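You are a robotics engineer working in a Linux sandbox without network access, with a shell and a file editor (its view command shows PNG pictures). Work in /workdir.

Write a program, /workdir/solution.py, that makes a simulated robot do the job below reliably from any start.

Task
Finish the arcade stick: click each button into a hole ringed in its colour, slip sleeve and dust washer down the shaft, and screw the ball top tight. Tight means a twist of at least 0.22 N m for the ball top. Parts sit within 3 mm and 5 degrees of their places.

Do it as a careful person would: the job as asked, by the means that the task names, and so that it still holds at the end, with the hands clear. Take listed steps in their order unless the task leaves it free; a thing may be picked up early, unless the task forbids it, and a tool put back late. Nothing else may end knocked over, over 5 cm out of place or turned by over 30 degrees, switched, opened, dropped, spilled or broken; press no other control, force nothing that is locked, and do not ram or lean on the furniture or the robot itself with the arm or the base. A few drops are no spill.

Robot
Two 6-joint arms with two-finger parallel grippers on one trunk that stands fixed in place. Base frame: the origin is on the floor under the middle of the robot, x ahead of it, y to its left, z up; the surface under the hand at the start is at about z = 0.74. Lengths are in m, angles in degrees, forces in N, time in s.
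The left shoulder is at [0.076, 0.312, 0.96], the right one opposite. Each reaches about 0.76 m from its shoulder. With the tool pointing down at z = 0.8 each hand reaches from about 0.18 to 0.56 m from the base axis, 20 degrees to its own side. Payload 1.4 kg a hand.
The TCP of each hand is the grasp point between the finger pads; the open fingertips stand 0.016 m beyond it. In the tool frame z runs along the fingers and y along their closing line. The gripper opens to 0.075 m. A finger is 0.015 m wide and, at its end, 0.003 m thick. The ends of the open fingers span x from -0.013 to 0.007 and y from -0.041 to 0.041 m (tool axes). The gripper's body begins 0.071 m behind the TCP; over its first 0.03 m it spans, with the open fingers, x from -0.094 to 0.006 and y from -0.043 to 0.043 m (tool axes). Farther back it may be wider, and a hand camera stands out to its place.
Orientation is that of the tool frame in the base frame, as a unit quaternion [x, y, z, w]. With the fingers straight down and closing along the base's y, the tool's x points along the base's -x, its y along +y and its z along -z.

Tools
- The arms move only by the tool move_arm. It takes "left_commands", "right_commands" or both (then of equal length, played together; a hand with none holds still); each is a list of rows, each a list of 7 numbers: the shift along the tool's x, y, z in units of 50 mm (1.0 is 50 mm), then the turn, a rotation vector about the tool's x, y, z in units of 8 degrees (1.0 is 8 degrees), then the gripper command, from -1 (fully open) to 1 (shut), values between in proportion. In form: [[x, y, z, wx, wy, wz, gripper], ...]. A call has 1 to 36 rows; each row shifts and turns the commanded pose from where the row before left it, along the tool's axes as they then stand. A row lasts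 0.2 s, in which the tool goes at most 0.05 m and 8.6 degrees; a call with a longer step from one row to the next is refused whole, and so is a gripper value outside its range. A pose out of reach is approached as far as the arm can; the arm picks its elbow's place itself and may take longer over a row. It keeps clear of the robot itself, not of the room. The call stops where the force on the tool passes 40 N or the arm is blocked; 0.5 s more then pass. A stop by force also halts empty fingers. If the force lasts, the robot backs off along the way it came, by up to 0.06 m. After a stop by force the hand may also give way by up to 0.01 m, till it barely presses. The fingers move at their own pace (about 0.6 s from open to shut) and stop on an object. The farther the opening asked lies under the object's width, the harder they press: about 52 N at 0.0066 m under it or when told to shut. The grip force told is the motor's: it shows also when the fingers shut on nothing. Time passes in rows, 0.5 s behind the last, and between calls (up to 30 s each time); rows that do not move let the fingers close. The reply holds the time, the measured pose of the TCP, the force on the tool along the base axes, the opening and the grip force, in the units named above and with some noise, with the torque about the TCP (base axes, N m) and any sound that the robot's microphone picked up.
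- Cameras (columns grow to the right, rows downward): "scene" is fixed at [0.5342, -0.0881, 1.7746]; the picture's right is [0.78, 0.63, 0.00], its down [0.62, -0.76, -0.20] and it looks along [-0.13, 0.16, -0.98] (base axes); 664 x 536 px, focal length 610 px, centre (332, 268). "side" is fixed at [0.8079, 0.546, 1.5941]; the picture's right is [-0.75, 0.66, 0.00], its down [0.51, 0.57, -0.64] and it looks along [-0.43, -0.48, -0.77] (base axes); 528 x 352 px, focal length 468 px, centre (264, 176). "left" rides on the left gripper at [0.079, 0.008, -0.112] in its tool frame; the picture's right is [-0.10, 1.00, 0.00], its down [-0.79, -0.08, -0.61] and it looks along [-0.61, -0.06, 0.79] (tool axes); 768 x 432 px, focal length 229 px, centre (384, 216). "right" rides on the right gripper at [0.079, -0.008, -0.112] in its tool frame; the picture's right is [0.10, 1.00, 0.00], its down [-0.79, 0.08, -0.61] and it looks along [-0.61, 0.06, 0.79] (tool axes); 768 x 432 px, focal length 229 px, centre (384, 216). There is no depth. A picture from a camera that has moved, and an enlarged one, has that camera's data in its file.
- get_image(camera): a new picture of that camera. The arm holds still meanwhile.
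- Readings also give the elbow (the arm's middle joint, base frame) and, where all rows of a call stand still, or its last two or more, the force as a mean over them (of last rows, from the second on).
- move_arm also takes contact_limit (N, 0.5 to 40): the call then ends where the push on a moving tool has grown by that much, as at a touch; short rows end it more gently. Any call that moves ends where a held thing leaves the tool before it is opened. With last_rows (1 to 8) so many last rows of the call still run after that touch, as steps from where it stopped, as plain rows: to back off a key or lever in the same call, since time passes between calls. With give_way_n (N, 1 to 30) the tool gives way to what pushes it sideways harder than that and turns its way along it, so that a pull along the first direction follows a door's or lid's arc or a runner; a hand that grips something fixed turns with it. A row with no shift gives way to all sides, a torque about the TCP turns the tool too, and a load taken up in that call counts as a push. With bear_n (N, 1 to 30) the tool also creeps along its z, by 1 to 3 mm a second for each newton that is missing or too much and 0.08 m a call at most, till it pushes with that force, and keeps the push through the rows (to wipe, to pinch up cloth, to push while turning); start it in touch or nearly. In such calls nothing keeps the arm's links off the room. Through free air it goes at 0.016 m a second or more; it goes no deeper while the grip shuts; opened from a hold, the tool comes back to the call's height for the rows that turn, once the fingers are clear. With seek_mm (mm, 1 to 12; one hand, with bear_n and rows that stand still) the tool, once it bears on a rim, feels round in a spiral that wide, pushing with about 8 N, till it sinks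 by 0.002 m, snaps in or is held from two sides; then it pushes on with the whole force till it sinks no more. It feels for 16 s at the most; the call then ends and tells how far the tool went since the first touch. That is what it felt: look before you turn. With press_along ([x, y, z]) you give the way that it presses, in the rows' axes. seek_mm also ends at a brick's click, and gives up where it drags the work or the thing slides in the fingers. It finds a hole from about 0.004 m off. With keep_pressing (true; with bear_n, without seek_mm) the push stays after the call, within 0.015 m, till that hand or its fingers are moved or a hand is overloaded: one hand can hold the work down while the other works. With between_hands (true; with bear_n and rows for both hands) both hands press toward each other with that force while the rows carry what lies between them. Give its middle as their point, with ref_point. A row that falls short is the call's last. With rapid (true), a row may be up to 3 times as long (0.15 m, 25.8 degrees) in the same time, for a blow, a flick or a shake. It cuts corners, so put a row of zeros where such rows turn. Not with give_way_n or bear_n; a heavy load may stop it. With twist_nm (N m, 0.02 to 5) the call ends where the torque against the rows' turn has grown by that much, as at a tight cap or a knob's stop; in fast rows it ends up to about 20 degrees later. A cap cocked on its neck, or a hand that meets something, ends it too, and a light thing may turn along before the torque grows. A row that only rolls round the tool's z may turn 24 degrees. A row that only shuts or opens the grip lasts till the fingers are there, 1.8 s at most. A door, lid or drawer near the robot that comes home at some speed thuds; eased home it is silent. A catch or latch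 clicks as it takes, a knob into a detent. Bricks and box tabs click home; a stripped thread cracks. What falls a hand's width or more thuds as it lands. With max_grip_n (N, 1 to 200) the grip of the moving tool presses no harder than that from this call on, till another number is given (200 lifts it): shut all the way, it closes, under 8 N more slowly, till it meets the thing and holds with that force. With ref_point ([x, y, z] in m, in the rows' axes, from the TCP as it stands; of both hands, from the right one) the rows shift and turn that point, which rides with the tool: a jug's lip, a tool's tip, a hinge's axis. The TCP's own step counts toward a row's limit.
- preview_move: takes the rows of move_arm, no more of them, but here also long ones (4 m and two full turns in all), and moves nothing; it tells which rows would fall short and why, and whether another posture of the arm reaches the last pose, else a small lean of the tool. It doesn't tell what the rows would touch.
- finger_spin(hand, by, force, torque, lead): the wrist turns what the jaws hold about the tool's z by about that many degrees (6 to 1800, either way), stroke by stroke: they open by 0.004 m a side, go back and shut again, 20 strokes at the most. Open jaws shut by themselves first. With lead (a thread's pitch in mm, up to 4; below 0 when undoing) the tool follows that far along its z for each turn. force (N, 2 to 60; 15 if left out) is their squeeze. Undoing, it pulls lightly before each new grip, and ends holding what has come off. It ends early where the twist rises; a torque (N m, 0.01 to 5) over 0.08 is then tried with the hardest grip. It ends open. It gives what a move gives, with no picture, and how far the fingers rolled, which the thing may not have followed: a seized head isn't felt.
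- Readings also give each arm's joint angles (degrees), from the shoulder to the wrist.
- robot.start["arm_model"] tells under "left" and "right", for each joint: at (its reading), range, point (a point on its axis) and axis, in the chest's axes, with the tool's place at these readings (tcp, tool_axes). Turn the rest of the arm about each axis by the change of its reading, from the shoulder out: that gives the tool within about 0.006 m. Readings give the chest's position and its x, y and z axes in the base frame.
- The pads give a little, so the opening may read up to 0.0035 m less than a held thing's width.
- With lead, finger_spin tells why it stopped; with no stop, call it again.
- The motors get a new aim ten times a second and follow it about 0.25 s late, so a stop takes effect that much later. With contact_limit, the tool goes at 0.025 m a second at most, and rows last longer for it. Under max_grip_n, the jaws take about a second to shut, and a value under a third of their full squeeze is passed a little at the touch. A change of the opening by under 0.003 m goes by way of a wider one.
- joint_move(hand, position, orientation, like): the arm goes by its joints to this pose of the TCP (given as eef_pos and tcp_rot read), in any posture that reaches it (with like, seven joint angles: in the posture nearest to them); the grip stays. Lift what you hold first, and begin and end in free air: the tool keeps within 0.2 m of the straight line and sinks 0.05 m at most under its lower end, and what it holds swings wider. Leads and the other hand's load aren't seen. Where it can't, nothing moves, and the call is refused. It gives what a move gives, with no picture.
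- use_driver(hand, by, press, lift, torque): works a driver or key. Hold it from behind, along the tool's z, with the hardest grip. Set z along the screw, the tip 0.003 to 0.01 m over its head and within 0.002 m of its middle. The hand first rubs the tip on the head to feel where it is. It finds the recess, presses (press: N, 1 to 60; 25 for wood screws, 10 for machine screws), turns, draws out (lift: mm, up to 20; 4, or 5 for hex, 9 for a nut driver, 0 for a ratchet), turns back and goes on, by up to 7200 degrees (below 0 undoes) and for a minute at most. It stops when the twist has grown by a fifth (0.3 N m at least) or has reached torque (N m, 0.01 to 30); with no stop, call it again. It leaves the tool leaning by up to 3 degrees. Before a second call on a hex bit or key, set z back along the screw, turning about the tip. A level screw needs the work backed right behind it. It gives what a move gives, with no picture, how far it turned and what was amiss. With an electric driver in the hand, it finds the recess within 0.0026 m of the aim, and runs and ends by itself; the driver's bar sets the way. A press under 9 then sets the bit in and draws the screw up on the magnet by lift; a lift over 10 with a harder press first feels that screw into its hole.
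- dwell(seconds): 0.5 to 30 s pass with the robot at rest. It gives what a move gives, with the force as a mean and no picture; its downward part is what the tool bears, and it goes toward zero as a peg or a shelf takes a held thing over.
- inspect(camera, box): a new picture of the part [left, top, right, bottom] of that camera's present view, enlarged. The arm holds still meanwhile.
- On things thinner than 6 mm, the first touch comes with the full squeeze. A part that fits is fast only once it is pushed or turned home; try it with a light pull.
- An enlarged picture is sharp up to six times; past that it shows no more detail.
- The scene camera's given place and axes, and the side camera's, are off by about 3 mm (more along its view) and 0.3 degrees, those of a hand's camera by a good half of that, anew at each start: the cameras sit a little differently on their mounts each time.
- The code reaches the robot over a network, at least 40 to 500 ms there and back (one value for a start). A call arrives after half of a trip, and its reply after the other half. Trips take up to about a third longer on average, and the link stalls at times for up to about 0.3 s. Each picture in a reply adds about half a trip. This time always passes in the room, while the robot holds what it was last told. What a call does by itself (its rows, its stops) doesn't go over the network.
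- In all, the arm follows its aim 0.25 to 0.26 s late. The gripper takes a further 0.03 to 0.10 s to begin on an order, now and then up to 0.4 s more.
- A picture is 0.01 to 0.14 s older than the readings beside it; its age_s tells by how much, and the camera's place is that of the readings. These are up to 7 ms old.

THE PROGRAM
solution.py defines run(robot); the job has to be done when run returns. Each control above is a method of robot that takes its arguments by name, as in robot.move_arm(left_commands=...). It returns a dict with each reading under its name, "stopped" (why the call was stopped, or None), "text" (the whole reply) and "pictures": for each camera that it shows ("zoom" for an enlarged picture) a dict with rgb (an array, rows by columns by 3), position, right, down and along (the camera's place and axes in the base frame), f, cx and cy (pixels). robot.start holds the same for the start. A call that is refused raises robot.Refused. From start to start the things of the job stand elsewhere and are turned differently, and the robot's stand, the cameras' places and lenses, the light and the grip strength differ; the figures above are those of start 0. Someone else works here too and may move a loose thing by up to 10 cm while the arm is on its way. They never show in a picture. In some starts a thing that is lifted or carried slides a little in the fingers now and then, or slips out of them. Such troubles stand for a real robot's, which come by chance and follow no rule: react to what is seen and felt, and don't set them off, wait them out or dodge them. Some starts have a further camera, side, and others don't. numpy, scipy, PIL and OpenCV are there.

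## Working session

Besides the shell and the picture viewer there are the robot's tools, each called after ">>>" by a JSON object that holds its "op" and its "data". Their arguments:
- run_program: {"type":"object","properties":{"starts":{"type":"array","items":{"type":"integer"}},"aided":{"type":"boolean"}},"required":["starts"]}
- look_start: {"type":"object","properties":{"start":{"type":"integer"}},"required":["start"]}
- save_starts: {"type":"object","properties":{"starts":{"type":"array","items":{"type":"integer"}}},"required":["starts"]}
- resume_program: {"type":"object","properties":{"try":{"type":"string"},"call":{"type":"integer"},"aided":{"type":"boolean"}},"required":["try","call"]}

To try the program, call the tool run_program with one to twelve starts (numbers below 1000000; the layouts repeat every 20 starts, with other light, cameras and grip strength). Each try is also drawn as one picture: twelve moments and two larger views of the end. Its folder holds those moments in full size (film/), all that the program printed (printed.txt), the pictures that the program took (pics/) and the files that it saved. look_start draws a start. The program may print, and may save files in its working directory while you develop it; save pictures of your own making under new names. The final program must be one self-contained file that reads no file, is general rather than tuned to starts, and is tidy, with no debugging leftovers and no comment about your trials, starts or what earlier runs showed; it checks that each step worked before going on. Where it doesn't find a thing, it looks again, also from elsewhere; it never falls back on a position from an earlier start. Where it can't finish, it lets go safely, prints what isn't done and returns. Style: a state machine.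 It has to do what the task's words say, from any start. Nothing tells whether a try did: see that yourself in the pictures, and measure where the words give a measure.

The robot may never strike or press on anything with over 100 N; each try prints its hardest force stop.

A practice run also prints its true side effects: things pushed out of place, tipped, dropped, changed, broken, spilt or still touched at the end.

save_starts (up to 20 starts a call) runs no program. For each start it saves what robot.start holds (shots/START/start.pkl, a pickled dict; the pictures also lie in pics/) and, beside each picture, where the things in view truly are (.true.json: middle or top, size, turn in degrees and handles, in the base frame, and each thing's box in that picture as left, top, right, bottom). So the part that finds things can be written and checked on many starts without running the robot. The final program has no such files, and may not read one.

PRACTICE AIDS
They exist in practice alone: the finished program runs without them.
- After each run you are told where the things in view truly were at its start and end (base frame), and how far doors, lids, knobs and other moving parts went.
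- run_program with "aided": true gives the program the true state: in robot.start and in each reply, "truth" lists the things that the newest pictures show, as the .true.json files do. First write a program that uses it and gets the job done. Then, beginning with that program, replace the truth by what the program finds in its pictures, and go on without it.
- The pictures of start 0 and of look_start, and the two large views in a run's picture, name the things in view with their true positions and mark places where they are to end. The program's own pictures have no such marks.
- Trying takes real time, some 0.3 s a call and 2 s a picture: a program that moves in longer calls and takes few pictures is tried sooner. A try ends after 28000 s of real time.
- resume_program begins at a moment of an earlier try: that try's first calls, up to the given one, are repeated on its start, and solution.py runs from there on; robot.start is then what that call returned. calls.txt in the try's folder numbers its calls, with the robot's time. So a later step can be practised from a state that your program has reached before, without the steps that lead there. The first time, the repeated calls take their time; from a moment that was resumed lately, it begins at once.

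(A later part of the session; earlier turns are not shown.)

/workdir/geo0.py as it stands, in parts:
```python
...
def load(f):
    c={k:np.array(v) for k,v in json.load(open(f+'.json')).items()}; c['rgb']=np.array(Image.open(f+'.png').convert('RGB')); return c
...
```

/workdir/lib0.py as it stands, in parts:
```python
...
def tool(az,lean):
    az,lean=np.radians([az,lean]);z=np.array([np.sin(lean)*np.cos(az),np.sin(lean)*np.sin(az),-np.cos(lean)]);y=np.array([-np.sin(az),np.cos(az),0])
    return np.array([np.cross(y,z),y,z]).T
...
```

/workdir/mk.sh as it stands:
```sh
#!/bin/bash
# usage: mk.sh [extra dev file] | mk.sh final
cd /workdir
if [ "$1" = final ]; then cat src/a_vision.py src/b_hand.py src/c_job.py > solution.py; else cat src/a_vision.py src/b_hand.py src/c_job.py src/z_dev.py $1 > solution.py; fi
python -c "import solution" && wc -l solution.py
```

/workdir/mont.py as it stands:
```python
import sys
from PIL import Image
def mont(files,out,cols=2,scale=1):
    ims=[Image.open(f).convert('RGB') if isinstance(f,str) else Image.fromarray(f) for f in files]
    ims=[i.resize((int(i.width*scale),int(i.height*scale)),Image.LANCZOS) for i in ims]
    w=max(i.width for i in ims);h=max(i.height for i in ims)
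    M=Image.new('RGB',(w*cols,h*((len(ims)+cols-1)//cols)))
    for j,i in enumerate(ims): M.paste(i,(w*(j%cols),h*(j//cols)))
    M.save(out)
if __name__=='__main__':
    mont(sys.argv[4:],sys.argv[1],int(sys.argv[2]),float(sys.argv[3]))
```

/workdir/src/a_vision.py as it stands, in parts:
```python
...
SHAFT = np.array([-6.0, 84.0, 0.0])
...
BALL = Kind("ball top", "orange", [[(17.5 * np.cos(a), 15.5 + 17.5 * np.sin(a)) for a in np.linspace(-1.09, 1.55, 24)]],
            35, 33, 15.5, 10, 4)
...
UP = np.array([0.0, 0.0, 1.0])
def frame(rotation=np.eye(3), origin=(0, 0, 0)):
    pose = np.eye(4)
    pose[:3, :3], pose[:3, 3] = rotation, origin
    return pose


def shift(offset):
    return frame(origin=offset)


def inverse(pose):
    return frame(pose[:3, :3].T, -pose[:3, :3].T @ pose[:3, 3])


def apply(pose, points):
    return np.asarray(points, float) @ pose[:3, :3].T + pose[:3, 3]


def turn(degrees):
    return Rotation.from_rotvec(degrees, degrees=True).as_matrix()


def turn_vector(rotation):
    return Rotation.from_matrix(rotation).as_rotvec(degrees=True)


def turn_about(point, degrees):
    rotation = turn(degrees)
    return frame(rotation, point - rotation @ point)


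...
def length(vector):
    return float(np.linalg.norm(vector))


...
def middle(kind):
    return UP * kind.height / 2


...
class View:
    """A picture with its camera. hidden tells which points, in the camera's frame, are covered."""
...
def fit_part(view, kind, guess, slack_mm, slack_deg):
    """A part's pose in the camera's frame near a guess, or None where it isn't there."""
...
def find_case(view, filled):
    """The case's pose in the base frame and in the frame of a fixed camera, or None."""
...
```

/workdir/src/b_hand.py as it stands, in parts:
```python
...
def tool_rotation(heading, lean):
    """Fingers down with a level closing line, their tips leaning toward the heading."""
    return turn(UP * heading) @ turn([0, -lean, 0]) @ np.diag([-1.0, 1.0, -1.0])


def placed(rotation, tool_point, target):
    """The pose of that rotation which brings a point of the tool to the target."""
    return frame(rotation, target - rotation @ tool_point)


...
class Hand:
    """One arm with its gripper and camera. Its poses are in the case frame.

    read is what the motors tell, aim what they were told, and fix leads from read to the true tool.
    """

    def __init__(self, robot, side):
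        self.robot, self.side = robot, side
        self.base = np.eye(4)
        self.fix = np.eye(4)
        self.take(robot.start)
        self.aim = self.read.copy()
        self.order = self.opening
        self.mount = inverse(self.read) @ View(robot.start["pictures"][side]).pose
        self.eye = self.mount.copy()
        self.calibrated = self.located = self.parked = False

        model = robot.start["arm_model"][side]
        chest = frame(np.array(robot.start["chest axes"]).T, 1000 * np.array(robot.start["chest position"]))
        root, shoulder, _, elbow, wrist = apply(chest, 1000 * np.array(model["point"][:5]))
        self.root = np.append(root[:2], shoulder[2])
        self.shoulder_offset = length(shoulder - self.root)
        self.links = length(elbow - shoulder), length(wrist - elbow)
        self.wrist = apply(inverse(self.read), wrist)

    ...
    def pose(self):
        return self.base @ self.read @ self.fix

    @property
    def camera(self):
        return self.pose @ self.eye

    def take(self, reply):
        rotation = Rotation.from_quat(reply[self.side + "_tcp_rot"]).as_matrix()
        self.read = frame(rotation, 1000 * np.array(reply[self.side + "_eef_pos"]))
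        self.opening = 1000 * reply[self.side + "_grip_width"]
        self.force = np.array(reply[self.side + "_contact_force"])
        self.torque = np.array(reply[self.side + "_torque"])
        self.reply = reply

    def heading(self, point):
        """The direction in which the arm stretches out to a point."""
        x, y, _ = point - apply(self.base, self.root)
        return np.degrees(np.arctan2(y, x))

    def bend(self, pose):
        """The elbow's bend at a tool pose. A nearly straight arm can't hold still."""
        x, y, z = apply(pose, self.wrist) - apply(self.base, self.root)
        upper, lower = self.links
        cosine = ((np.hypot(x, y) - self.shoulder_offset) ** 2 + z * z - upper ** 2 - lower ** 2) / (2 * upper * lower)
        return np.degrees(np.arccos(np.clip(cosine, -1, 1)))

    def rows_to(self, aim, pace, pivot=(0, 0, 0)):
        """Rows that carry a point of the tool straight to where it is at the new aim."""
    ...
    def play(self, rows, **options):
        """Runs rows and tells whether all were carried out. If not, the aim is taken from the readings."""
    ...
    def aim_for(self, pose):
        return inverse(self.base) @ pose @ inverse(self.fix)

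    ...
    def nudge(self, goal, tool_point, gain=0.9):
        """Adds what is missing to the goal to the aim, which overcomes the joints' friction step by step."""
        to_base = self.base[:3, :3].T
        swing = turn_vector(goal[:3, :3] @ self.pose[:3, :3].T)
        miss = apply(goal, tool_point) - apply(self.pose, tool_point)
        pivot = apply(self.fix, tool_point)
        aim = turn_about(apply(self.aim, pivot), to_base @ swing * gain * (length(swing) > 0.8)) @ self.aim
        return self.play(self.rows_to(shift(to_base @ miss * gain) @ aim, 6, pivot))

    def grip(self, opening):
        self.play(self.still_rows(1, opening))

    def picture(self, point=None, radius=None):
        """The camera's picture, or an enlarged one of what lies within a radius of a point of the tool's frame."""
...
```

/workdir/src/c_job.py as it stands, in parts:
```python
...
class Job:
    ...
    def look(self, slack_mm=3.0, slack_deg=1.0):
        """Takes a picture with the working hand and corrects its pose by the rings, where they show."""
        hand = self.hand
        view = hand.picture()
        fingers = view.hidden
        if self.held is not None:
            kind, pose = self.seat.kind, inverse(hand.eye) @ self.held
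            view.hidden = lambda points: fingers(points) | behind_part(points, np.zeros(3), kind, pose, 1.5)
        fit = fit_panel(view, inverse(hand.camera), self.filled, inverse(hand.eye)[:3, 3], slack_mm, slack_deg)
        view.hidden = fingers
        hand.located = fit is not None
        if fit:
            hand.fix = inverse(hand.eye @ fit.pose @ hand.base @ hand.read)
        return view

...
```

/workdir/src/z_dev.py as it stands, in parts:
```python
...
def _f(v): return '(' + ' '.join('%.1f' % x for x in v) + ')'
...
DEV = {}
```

View /workdir/v_walls.png

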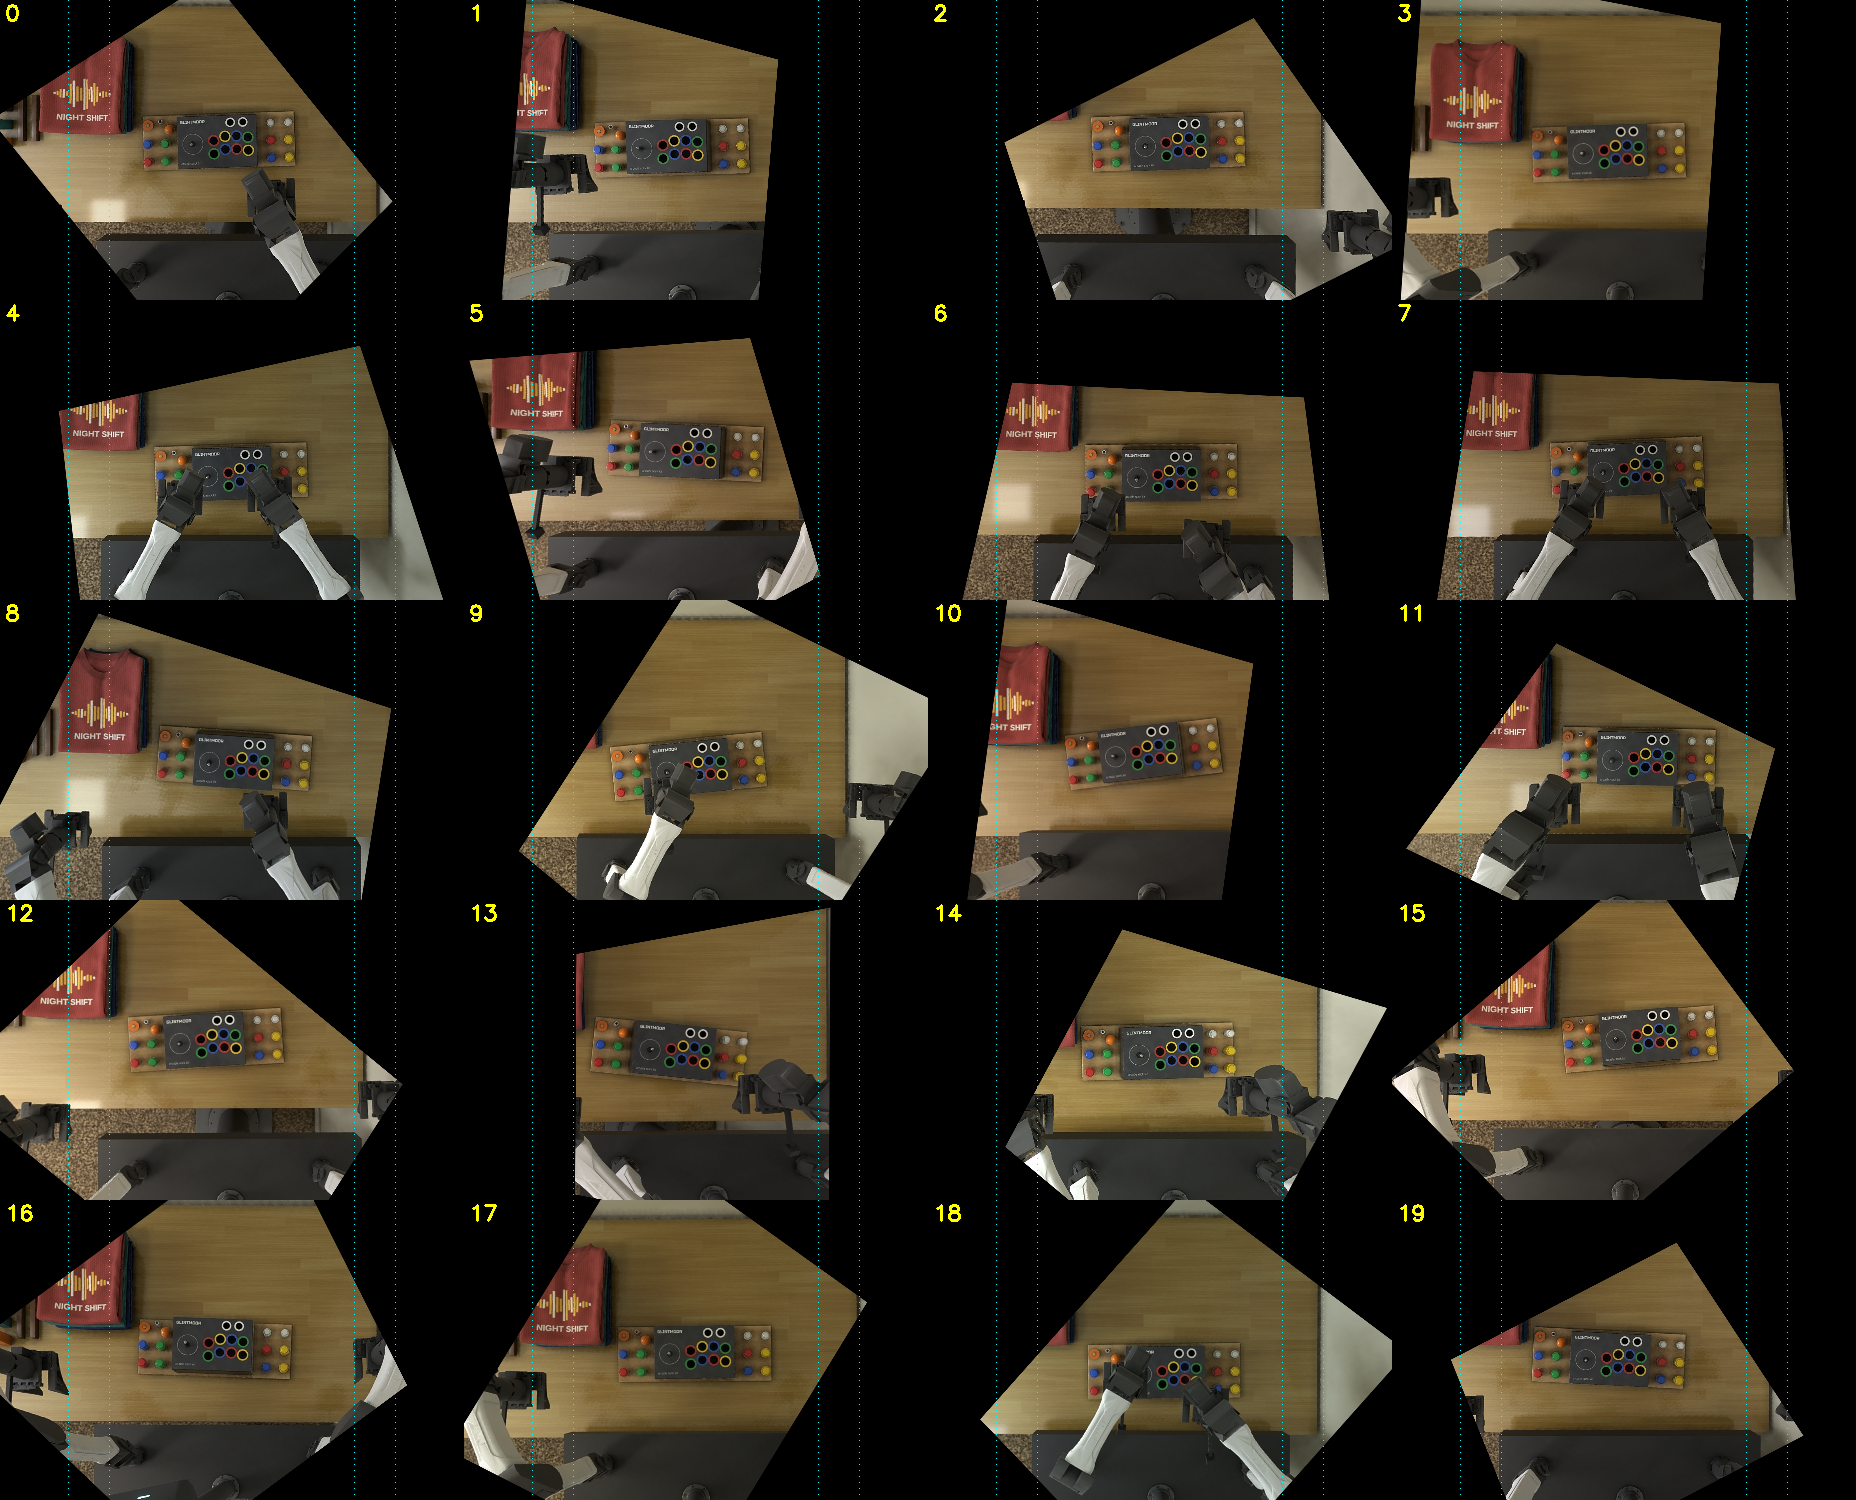

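```bash
cd /workdir && cat > t20.py <<'E'
import pickle,numpy as np,json
src=''.join(open(f'src/{f}').read() for f in ('a_vision.py','b_hand.py'))
exec(src)
class R: pass
for s in range(20):
    st=pickle.load(open(f'shots/{s}/start.pkl','rb')); r=R(); r.start=st
    case,_=find_case(View(st['pictures']['scene']),[])
    h=Hand(r,'left'); h.base=inverse(case)
    out=[]
    for p in (SHAFT+UP*47, SHAFT+UP*42, np.array([48,175,-34.5])):
        out.append([round(h.bend(placed(tool_rotation(h.heading(p),l),np.array([0,0,pz]),p))) for l,pz in ((0,0),(0,10),(4,10),(8,10),(12,10))])
    print(s,case[:2,3].round(),out)
print(h.wrist,h.links)
E
python t20.py
```

```text
0 [485.  47.] [[38, 36, 46, 55, 62], [39, 37, 47, 55, 63], [30, 30, 42, 52, 60]]
1 [457.  83.] [[58, 56, 63, 70, 76], [58, 57, 64, 71, 77], [50, 50, 58, 65, 72]]
2 [482. -29.] [[0, 0, 24, 38, 48], [0, 0, 25, 39, 49], [12, 10, 31, 43, 53]]
3 [441.  53.] [[60, 58, 65, 72, 78], [60, 59, 66, 72, 78], [56, 56, 63, 70, 77]]
4 [372.   4.] [[73, 72, 78, 83, 89], [74, 73, 78, 84, 89], [78, 78, 83, 89, 94]]
5 [447.  32.] [[50, 49, 57, 64, 71], [51, 49, 57, 65, 71], [43, 43, 52, 60, 68]]
6 [373.  -4.] [[71, 70, 76, 81, 87], [72, 70, 76, 82, 87], [75, 75, 81, 87, 92]]
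7 [389. -11.] [[65, 64, 70, 76, 82], [66, 65, 71, 77, 83], [71, 71, 77, 83, 89]]
8 [423.  -8.] [[50, 49, 57, 64, 71], [51, 50, 58, 65, 72], [49, 48, 57, 65, 71]]
9 [389.  30.] [[75, 74, 79, 85, 90], [76, 74, 80, 85, 91], [79, 79, 85, 90, 96]]
10 [435.  57.] [[65, 64, 70, 76, 82], [66, 64, 71, 77, 83], [66, 66, 72, 79, 85]]
11 [431. -55.] [[32, 30, 42, 51, 59], [33, 31, 43, 52, 60], [40, 39, 49, 58, 65]]
12 [488.  95.] [[46, 45, 53, 61, 68], [47, 46, 54, 62, 69], [36, 35, 46, 55, 63]]
13 [442. 103.] [[62, 61, 67, 74, 80], [63, 61, 68, 74, 80], [47, 46, 55, 63, 70]]
14 [445.  13.] [[50, 48, 56, 64, 70], [51, 49, 57, 64, 71], [50, 50, 58, 65, 72]]
15 [488. -59.] [[0, 0, 0, 23, 37], [0, 0, 0, 24, 38], [0, 0, 24, 39, 49]]
16 [450.  60.] [[55, 54, 61, 68, 74], [56, 54, 62, 68, 75], [47, 46, 55, 63, 70]]
17 [435.   3.] [[51, 49, 57, 64, 71], [51, 50, 58, 65, 72], [52, 51, 59, 67, 74]]
18 [372. -14.] [[69, 68, 74, 80, 85], [70, 69, 75, 80, 86], [75, 74, 80, 86, 92]]
19 [421.  58.] [[65, 64, 71, 77, 82], [66, 65, 71, 77, 83], [59, 59, 66, 73, 79]]
[ -43.1           0.90429957 -240.229957  ] (263.9682556672299, 252.16542189602438)
```

```bash
cd /workdir && cat > src/x2.py <<'E'
DEV['resume']=('008_start3',150)
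def _hook(job):
    h=job.hand; r=job.robot
    def seeball():
        job.look()
        v=h.picture(apply(inverse(h.pose),SHAFT+UP*45),30)
        f=fit_part(v,BALL,inverse(h.camera)@shift(SHAFT+UP*29),6,0.01)
        if f: print('   BALL foot',_f(apply(h.camera@f.pose,middle(BALL))-SHAFT-middle(BALL)))
    for i in range(3):
        rep=r.finger_spin(hand='left',by=360,force=10,lead=1.0,torque=0.3)
        print(rep['text']); h.take(rep)
        job.held=None
        seeball()
    return lambda: None
DEV['hook']=_hook
E
./mk.sh src/x2.py
```

```text
1190 solution.py
```

>>> {"op": "resume_program", "data": {"try": "008_start3", "call": 150}}

```text
start 3: the program ran to its end; ended at 333 s after 9 calls; force stops 0; side effects: none; picture: runs/009_start3/film.png
truly, at the start (base frame, m): arcade stick case middle [0.433, 0.048, 0.79], turned -88.0 degrees; shaft sleeve middle [0.504, 0.256, 0.761], turned 92.0 degrees; dust washer middle [0.49, 0.304, 0.76], turned 92.0 degrees; red arcade button middle [0.437, -0.142, 0.762], turned 92.0 degrees; green arcade button middle [0.36, 0.236, 0.762], turned 92.0 degrees; yellow arcade button middle [0.376, -0.208, 0.762], turned 92.0 degrees; blue arcade button middle [0.422, 0.302, 0.762], turned 92.0 degrees; blue arcade button middle [0.373, -0.144, 0.762], turned 92.0 degrees; red arcade button middle [0.358, 0.3, 0.762], turned 92.0 degrees; green arcade button middle [0.424, 0.238, 0.762], turned 92.0 degrees; yellow arcade button middle [0.44, -0.206, 0.762], turned 92.0 degrees; white arcade button middle [0.499, -0.14, 0.762], turned 92.0 degrees; white arcade button middle [0.502, -0.203, 0.762], turned 92.0 degrees; ball top middle [0.475, 0.225, 0.764], turned 92.0 degrees; red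 t-shirt middle [0.627, 0.503, 0.809], its own corners (two of the hem, then the upper outer ends) [[0.785, 0.544, 0.798], [0.783, 0.453, 0.8], [0.68, 0.402, 0.809], [0.684, 0.602, 0.808]], the middle of its top edge [0.807, 0.499, 0.785], 28% lying open
truly, at the end (base frame, m): arcade stick case middle [0.433, 0.048, 0.79], turned -88.0 degrees; shaft sleeve middle [0.424, 0.132, 0.811], turned 63.0 degrees; dust washer middle [0.424, 0.132, 0.799], turned 67.0 degrees; red arcade button middle [0.438, -0.142, 0.762], turned 92.0 degrees; green arcade button middle [0.361, 0.236, 0.762], turned 92.0 degrees; yellow arcade button middle [0.376, -0.208, 0.762], turned 92.0 degrees; blue arcade button middle [0.422, 0.302, 0.762], turned 92.0 degrees; blue arcade button middle [0.374, -0.144, 0.762], turned 92.0 degrees; red arcade button middle [0.358, 0.3, 0.762], turned 92.0 degrees; green arcade button middle [0.425, 0.238, 0.762], turned 92.0 degrees; yellow arcade button middle [0.44, -0.206, 0.762], turned 92.0 degrees; white arcade button middle [0.5, -0.14, 0.762], turned 92.0 degrees; white arcade button middle [0.502, -0.204, 0.762], turned 92.0 degrees; ball top middle [0.424, 0.133, 0.845], turned -134.0 degrees; kit board middle [0.433, 0.048, 0.751], turned -88.0 degrees; red t-shirt middle [0.627, 0.503, 0.809], its own corners (two of the hem, then the upper outer ends) [[0.785, 0.544, 0.798], [0.783, 0.453, 0.8], [0.68, 0.402, 0.809], [0.684, 0.602, 0.808]], the middle of its top edge [0.807, 0.499, 0.785], 28% lying open
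```

```bash
cd /workdir && grep -v '^$' runs/009_start3/printed.txt | cut -c1-400; cat runs/009_start3/calls.txt | tail -12; ls runs/009_start3/pics | tail
```

```text
time: 186.4
left_eef_pos: [0.4227, 0.1246, 0.8526]
left_tcp_rot: [0.866, 0.491, 0.053, 0.08]
left_contact_force: [0.3, -0.1, 0.7]
left_mean force: [0.04, -0.29, 0.73]
left_torque: [0.02, 0.07, 0.02]
left_grip_width: 0.0746
left_finger_force: 0.0
left_joint angles: [32.5, 24.5, 0.0, 105.6, 38.8, 91.0, -88.5]
left_elbow: [0.168, 0.2319, 1.1999]
right_eef_pos: [0.2796, -0.4477, 0.987]
right_tcp_rot: [0.268, 0.952, 0.023, 0.149]
right_contact_force: [5.7, 14.1, 3.0]
right_mean force: [5.86, 12.88, 3.19]
right_torque: [-1.3, 0.32, 0.96]
right_grip_width: 0.0736
right_finger_force: 0.0
right_joint angles: [-38.6, -6.0, 0.0, 108.2, 62.9, 80.9, -6.0]
right_elbow: [0.0574, -0.2961, 1.2223]
chest position: [0.0001, 0.0005, 0.96]
chest axes: [[1.0, 0.0, -0.0002], [0.0, 1.0, -0.0005], [0.0002, 0.0005, 1.0]]
fingers rolled: 124.0
strokes: 5
  #151 186s l at(-7.0 60.9 53.8) lag(2.2 -1.9 -1.7) 96.7 F(0.3 -0.1 0.7) Tz 0.02 w 74.6 elb 106  ['fingers rolled: 124.0', 'strokes: 5']
    #152 pnp 400 0.77 jump(-1.6 21.4 -2.5) 2.2
    #153 fit ball top 0.99 tool(3.0 -0.1 6.4) ax(1.2 9.5) moved(-0.1 0.0 -1.3)
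   BALL foot (-0.2 0.0 30.3)
time: 258.6
left_eef_pos: [0.4229, 0.1219, 0.8448]
left_tcp_rot: [0.86, 0.499, 0.054, 0.086]
left_contact_force: [0.6, -1.3, 0.8]
left_mean force: [0.74, -0.24, 0.63]
left_torque: [-0.02, 0.02, 0.01]
left_grip_width: 0.0751
left_finger_force: 0.1
left_joint angles: [32.8, 25.4, 0.0, 106.5, 36.5, 91.0, -87.0]
left_elbow: [0.1736, 0.2287, 1.1993]
right_eef_pos: [0.2793, -0.4476, 0.987]
right_tcp_rot: [0.269, 0.951, 0.024, 0.149]
right_contact_force: [5.6, 12.4, 3.4]
right_mean force: [5.79, 12.8, 2.92]
right_torque: [-1.29, 0.32, 0.89]
right_grip_width: 0.0736
right_finger_force: 0.2
right_joint angles: [-38.6, -6.0, 0.0, 108.3, 62.9, 80.9, -5.9]
right_elbow: [0.0574, -0.2961, 1.2223]
chest position: [0.0001, 0.0005, 0.96]
chest axes: [[1.0, 0.0, -0.0002], [0.0, 1.0, -0.0005], [0.0002, 0.0005, 1.0]]
fingers rolled: 25.0
strokes: 3
  #154 259s l at(-8.7 79.7 43.5) lag(2.3 -4.6 -9.5) 95.5 F(0.6 -1.3 0.8) Tz 0.01 w 75.1 elb 106  ['fingers rolled: 25.0', 'strokes: 3']
    #155 pnp 365 0.75 jump(1.2 1.3 -0.2) 0.4
    #156 fit ball top 0.97 tool(4.1 -0.3 -1.8) ax(0.6 10.1) moved(0.1 0.0 -0.8)
   BALL foot (-0.1 0.1 29.8)
time: 332.1
left_eef_pos: [0.426, 0.1205, 0.8316]
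left_tcp_rot: [0.87, 0.481, 0.059, 0.085]
left_contact_force: [0.9, 0.3, 1.0]
left_mean force: [0.4, -0.44, 0.08]
left_torque: [0.0, 0.04, -0.01]
left_grip_width: 0.0747
left_finger_force: 0.0
left_joint angles: [32.8, 27.0, 0.0, 107.6, 33.5, 91.3, -89.4]
left_elbow: [0.1763, 0.2252, 1.1921]
right_eef_pos: [0.2793, -0.4473, 0.9868]
right_tcp_rot: [0.269, 0.951, 0.024, 0.148]
right_contact_force: [5.7, 12.5, 4.7]
right_mean force: [5.43, 12.9, 3.01]
right_torque: [-1.31, 0.34, 0.93]
right_grip_width: 0.0736
right_finger_force: 0.1
right_joint angles: [-38.7, -6.0, 0.0, 108.3, 62.9, 80.9, -5.9]
right_elbow: [0.0574, -0.2961, 1.2223]
chest position: [0.0001, 0.0005, 0.96]
chest axes: [[1.0, 0.0, -0.0002], [0.0, 1.0, -0.0005], [0.0002, 0.0005, 1.0]]
fingers rolled: 3.0
strokes: 3
  #157 332s l at(-3.9 79.2 30.3) lag(5.3 -6.1 -22.7) 97.9 F(0.9 0.3 1.0) Tz -0.01 w 74.7 elb 108  ['fingers rolled: 3.0', 'strokes: 3']
    #158 pnp 329 0.74 jump(-1.3 -0.1 -0.0) 0.3
    #159 fit ball top 0.98 tool(4.6 -1.3 -15.5) ax(1.7 10.3) moved(-0.0 0.0 -1.3)
   BALL foot (-0.2 0.0 30.3)
END calls 159 wall 151
148 113.5 s get_image
149 114.5 s move_arm
150 114.6 s get_image
151 186.4 s finger_spin
152 186.5 s get_image
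153 187.2 s inspect
154 258.6 s finger_spin
155 258.8 s get_image
156 259.0 s inspect
157 332.1 s finger_spin
158 332.3 s get_image
159 332.5 s inspect
174_zoom.json
174_zoom.png
177_left.json
177_left.png
178_zoom.json
178_zoom.png
181_left.json
181_left.png
182_zoom.json
182_zoom.png
```

```bash
cd /workdir && ls runs/009_start3/pics | grep png | tail -8; python mont.py v.png 2 0.9 $(ls runs/009_start3/pics/*.png | tail -6)
```

```text
170_left.png
173_left.png
174_zoom.png
177_left.png
178_zoom.png
181_left.png
182_zoom.png
```

View /workdir/v.png

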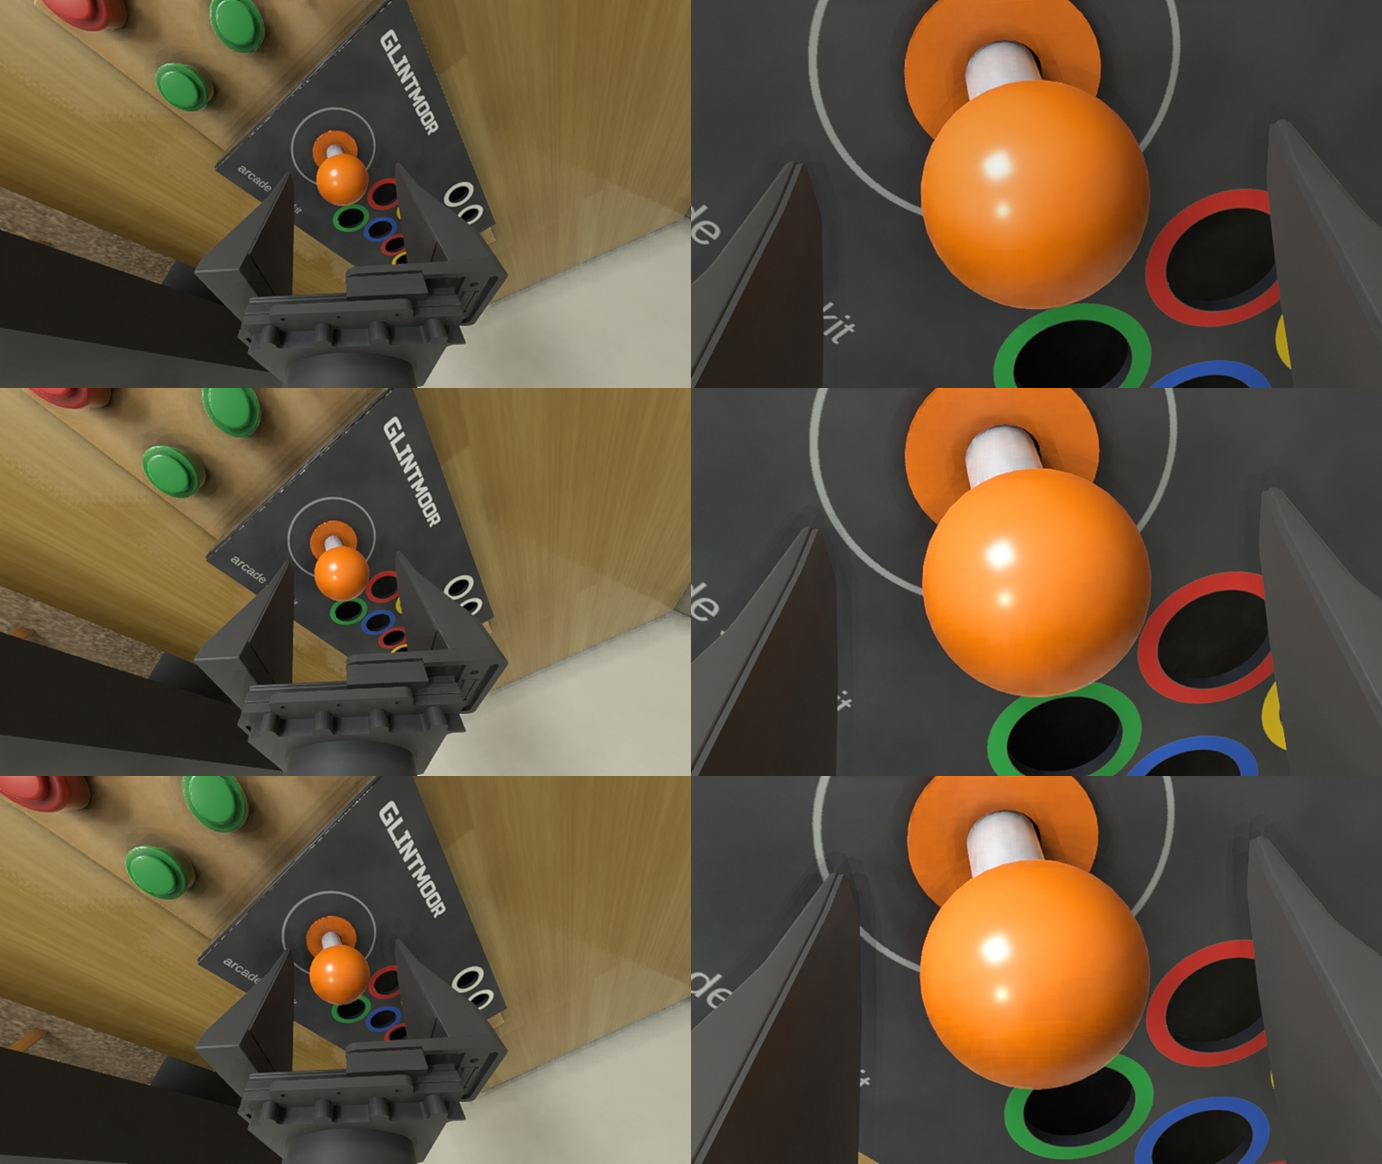

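```bash
cd /workdir && cat > t21.py <<'E'
import pickle,numpy as np,sys
np.set_printoptions(suppress=True,precision=1,linewidth=200)
src=''.join(open(f'src/{f}').read() for f in ('a_vision.py','b_hand.py'))
exec(src)
class R: pass
st=pickle.load(open('shots/3/start.pkl','rb')); r=R(); r.start=st
print(st['arm_model']['left'])
h=Hand(r,'left')
case=frame(turn(UP*2),(433,48,798))
for run in ('008_start3','009_start3'):
    L=pickle.load(open(f'runs/{run}/log.pkl','rb'))
    for e in L:
        if e['t']=='panel' and e['r']:
            m=dict(e['meta']); m['rgb']=np.zeros((432,768,3))
            read=View(m).pose@inverse(h.mount)
            true=case@inverse(e['eye']@e['r'][0])
            if e['n'] in (14,16,30,40,52,60,100,122,125,142,150,152,155,158) or 0:
                hd=np.degrees(np.arctan2(-read[1,0],-read[0,0]))
                print(e['n'],e['r'][1],read[:3,3],'hd %.0f'%hd,'err',true[:3,3]-read[:3,3],turn_vector(true[:3,:3]@read[:3,:3].T))
E
python t21.py
```

```text
{'at': [-38.58, 3.81, 0.0, 88.88, 86.5, 90.81, -38.47], 'range': [[-148.0, 173.0], [-88.0, 118.0], [0.0, 0.0], [2.0, 175.0], [-88.0, 88.0], [2.0, 178.0], [-118.0, 118.0]], 'point': [[0.06, 0.3, -0.0409], [0.0757, 0.3125, 0.0], [0.0757, 0.3125, 0.0], [0.0894, 0.3234, 0.2634], [0.2829, 0.4778, 0.3118], [0.3146, 0.5031, 0.2384], [0.2838, 0.4791, 0.2026]], 'axis': [[0.0, 0.0, -1.0], [-0.6236, 0.7818, 0.0], [0.0, 0.0, 0.0], [-0.6236, 0.7818, 0.0], [-0.6236, 0.7818, 0.0], [0.7817, 0.6235, 0.0141], [-0.0022, -0.0199, 0.9998]], 'slides': [False, False, False, False, False, False, False], 'tcp': [0.2401, 0.4817, 0.0715], 'tool_axes': [[-1.0, -0.002, -0.0022], [-0.002, 0.9998, 0.0199], [0.0022, 0.0199, -0.9998]]}
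14 602 [386.4 121.3 910.9] hd -28 err [ 0.7  4.5 -3.1] [0.9 1.7 1.2]
16 86 [509.8 245.3 819.8] hd 4 err [-1.2  0.3  1.4] [0.5 1.4 1.4]
30 657 [421.  138.1 874.4] hd -25 err [ 0.4  3.5 -1.9] [1.  1.5 1.3]
40 641 [424.1 125.2 856.3] hd -24 err [ 1.2  4.7 -1.9] [0.9 1.5 1.4]
60 527 [423.1 128.5 848.9] hd -25 err [ 0.9  4.5 -2.1] [0.8 1.6 1.3]
122 485 [423.4 127.2 822.3] hd -24 err [ 0.7  4.2 -2. ] [0.8 1.6 1.2]
125 511 [420.7 129.3 849.1] hd -24 err [ 0.4  3.5 -2.5] [0.9 1.5 1.2]
142 584 [420.7 130.6 873.5] hd -24 err [ 0.7  3.9 -2.3] [0.9 1.6 1.3]
150 563 [422.5 127.7 856.8] hd -24 err [ 1.2  5.1 -2.5] [0.9 1.6 1.3]
152 400 [422.7 124.1 853.3] hd -121 err [-1.2  5.4 -3.3] [1.3 1.1 1.2]
155 365 [422.7 121.2 845. ] hd -120 err [-0.2  6.8 -3.5] [1.  1.2 1.4]
158 329 [426.2 119.8 832. ] hd -122 err [-1.   6.4 -3.3] [1.2 1.  1.3]
```

```bash
cd /workdir && python - <<'E'
import re
s=open('src/b_hand.py').read()
s=s.replace('''    read is what the motors tell, aim what they were told, and fix leads from read to the true tool.
''','''    read is what the motors tell and aim what they were told, both in the base frame. The true tool
    lies by offset and tilt from where it is read.
''')
s=s.replace("        self.fix = np.eye(4)\n","        self.offset, self.tilt = np.zeros(3), np.eye(3)\n")
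s=s.replace('''        return self.base @ self.read @ self.fix
''','''        told = self.base @ self.read
        return frame(self.tilt @ told[:3, :3], told[:3, 3] + self.offset)

    @pose.setter
    def pose(self, seen):
        told = self.base @ self.read
        self.offset, self.tilt = seen[:3, 3] - told[:3, 3], seen[:3, :3] @ told[:3, :3].T
''')
s=s.replace("return inverse(self.base) @ pose @ inverse(self.fix)","return inverse(self.base) @ frame(self.tilt.T @ pose[:3, :3], pose[:3, 3] - self.offset)")
s=s.replace('''        pivot = apply(self.fix, tool_point)
        aim = turn_about(apply(self.aim, pivot), to_base @ swing * gain * (length(swing) > 0.8)) @ self.aim
        return self.play(self.rows_to(shift(to_base @ miss * gain) @ aim, 6, pivot))''','''        aim = turn_about(apply(self.aim, tool_point), to_base @ swing * gain * (length(swing) > 0.8)) @ self.aim
        return self.play(self.rows_to(shift(to_base @ miss * gain) @ aim, 6, tool_point))''')
open('src/b_hand.py','w').write(s)
s=open('src/c_job.py').read()
s=s.replace("hand.fix = inverse(hand.eye @ fit.pose @ hand.base @ hand.read)","hand.pose = inverse(hand.eye @ fit.pose)")
open('src/c_job.py','w').write(s)
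E
cat > src/x2.py <<'E'
DEV['resume']=('008_start3',150)
def _hook(job):
    h=job.hand; r=job.robot
    for g in job.hands: g.pose=g.base@g.read@g.fix
    pad=np.array([1.0,0,9.0])
    def seeball():
        job.look()
        v=h.picture(apply(inverse(h.pose),SHAFT+UP*45),30)
        f=fit_part(v,BALL,inverse(h.camera)@shift(SHAFT+UP*z[0]),6,0.01)
        if f:
            b=apply(h.camera@f.pose,middle(BALL))-SHAFT-middle(BALL); print('   BALL foot',_f(b)); z[0]=b[2]
    z=[31.0]
    def at(swing,dz=0): return placed(tool_rotation(h.heading(SHAFT)+swing,10),pad,SHAFT+UP*(z[0]+15.5+dz))
    def arc(a,b,dz,**o):
        rows=[]
        for sw in np.linspace(a,b,int(abs(a-b)/45)+2)[1:]: rows+=h.rows_to(h.aim_for(at(sw,dz)),10,pad)
        return h.play(rows,**o)
    ok=arc(0,-90,-4,twist_nm=0.2,max_grip_n=15)
    for i in range(12):
        h.grip(45); job.held=None
        seeball()
        arc(-90,90,-2); seeball()
        h.grip(0)
        if not arc(90,-90,-4,twist_nm=0.2): break
    h.grip(45); seeball()
    return lambda: None
DEV['hook']=_hook
E
./mk.sh src/x2.py
```

```text
1208 solution.py
```

>>> {"op": "resume_program", "data": {"try": "008_start3", "call": 150}}

```text
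start 3: the program ran to its end; ended at 304 s after 100 calls; force stops 0; side effects: none; picture: runs/010_start3/film.png
truly, at the start (base frame, m): arcade stick case middle [0.433, 0.048, 0.79], turned -88.0 degrees; shaft sleeve middle [0.504, 0.256, 0.761], turned 92.0 degrees; dust washer middle [0.49, 0.304, 0.76], turned 92.0 degrees; red arcade button middle [0.437, -0.142, 0.762], turned 92.0 degrees; green arcade button middle [0.36, 0.236, 0.762], turned 92.0 degrees; yellow arcade button middle [0.376, -0.208, 0.762], turned 92.0 degrees; blue arcade button middle [0.422, 0.302, 0.762], turned 92.0 degrees; blue arcade button middle [0.373, -0.144, 0.762], turned 92.0 degrees; red arcade button middle [0.358, 0.3, 0.762], turned 92.0 degrees; green arcade button middle [0.424, 0.238, 0.762], turned 92.0 degrees; yellow arcade button middle [0.44, -0.206, 0.762], turned 92.0 degrees; white arcade button middle [0.499, -0.14, 0.762], turned 92.0 degrees; white arcade button middle [0.502, -0.203, 0.762], turned 92.0 degrees; ball top middle [0.475, 0.225, 0.764], turned 92.0 degrees; red t-shirt middle [0.627, 0.503, 0.809], its own corners (two of the hem, then the upper outer ends) [[0.785, 0.544, 0.798], [0.783, 0.453, 0.8], [0.68, 0.402, 0.809], [0.684, 0.602, 0.808]], the middle of its top edge [0.807, 0.499, 0.785], 28% lying open
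truly, at the end (base frame, m): arcade stick case middle [0.433, 0.048, 0.79], turned -88.0 degrees; shaft sleeve middle [0.424, 0.133, 0.811], turned 63.0 degrees; dust washer middle [0.425, 0.132, 0.799], turned 66.0 degrees; red arcade button middle [0.438, -0.142, 0.762], turned 92.0 degrees; green arcade button middle [0.361, 0.236, 0.762], turned 92.0 degrees; yellow arcade button middle [0.376, -0.208, 0.762], turned 92.0 degrees; blue arcade button middle [0.422, 0.302, 0.762], turned 92.0 degrees; blue arcade button middle [0.374, -0.144, 0.762], turned 92.0 degrees; red arcade button middle [0.359, 0.3, 0.762], turned 92.0 degrees; green arcade button middle [0.425, 0.238, 0.762], turned 92.0 degrees; yellow arcade button middle [0.44, -0.206, 0.762], turned 92.0 degrees; white arcade button middle [0.5, -0.14, 0.762], turned 92.0 degrees; white arcade button middle [0.502, -0.204, 0.762], turned 92.0 degrees; ball top middle [0.424, 0.133, 0.84], turned -5.0 degrees; kit board middle [0.433, 0.048, 0.751], turned -88.0 degrees; red t-shirt middle [0.627, 0.503, 0.809], its own corners (two of the hem, then the upper outer ends) [[0.785, 0.544, 0.798], [0.783, 0.453, 0.8], [0.68, 0.402, 0.809], [0.684, 0.602, 0.808]], the middle of its top edge [0.807, 0.499, 0.785], 28% lying open
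```

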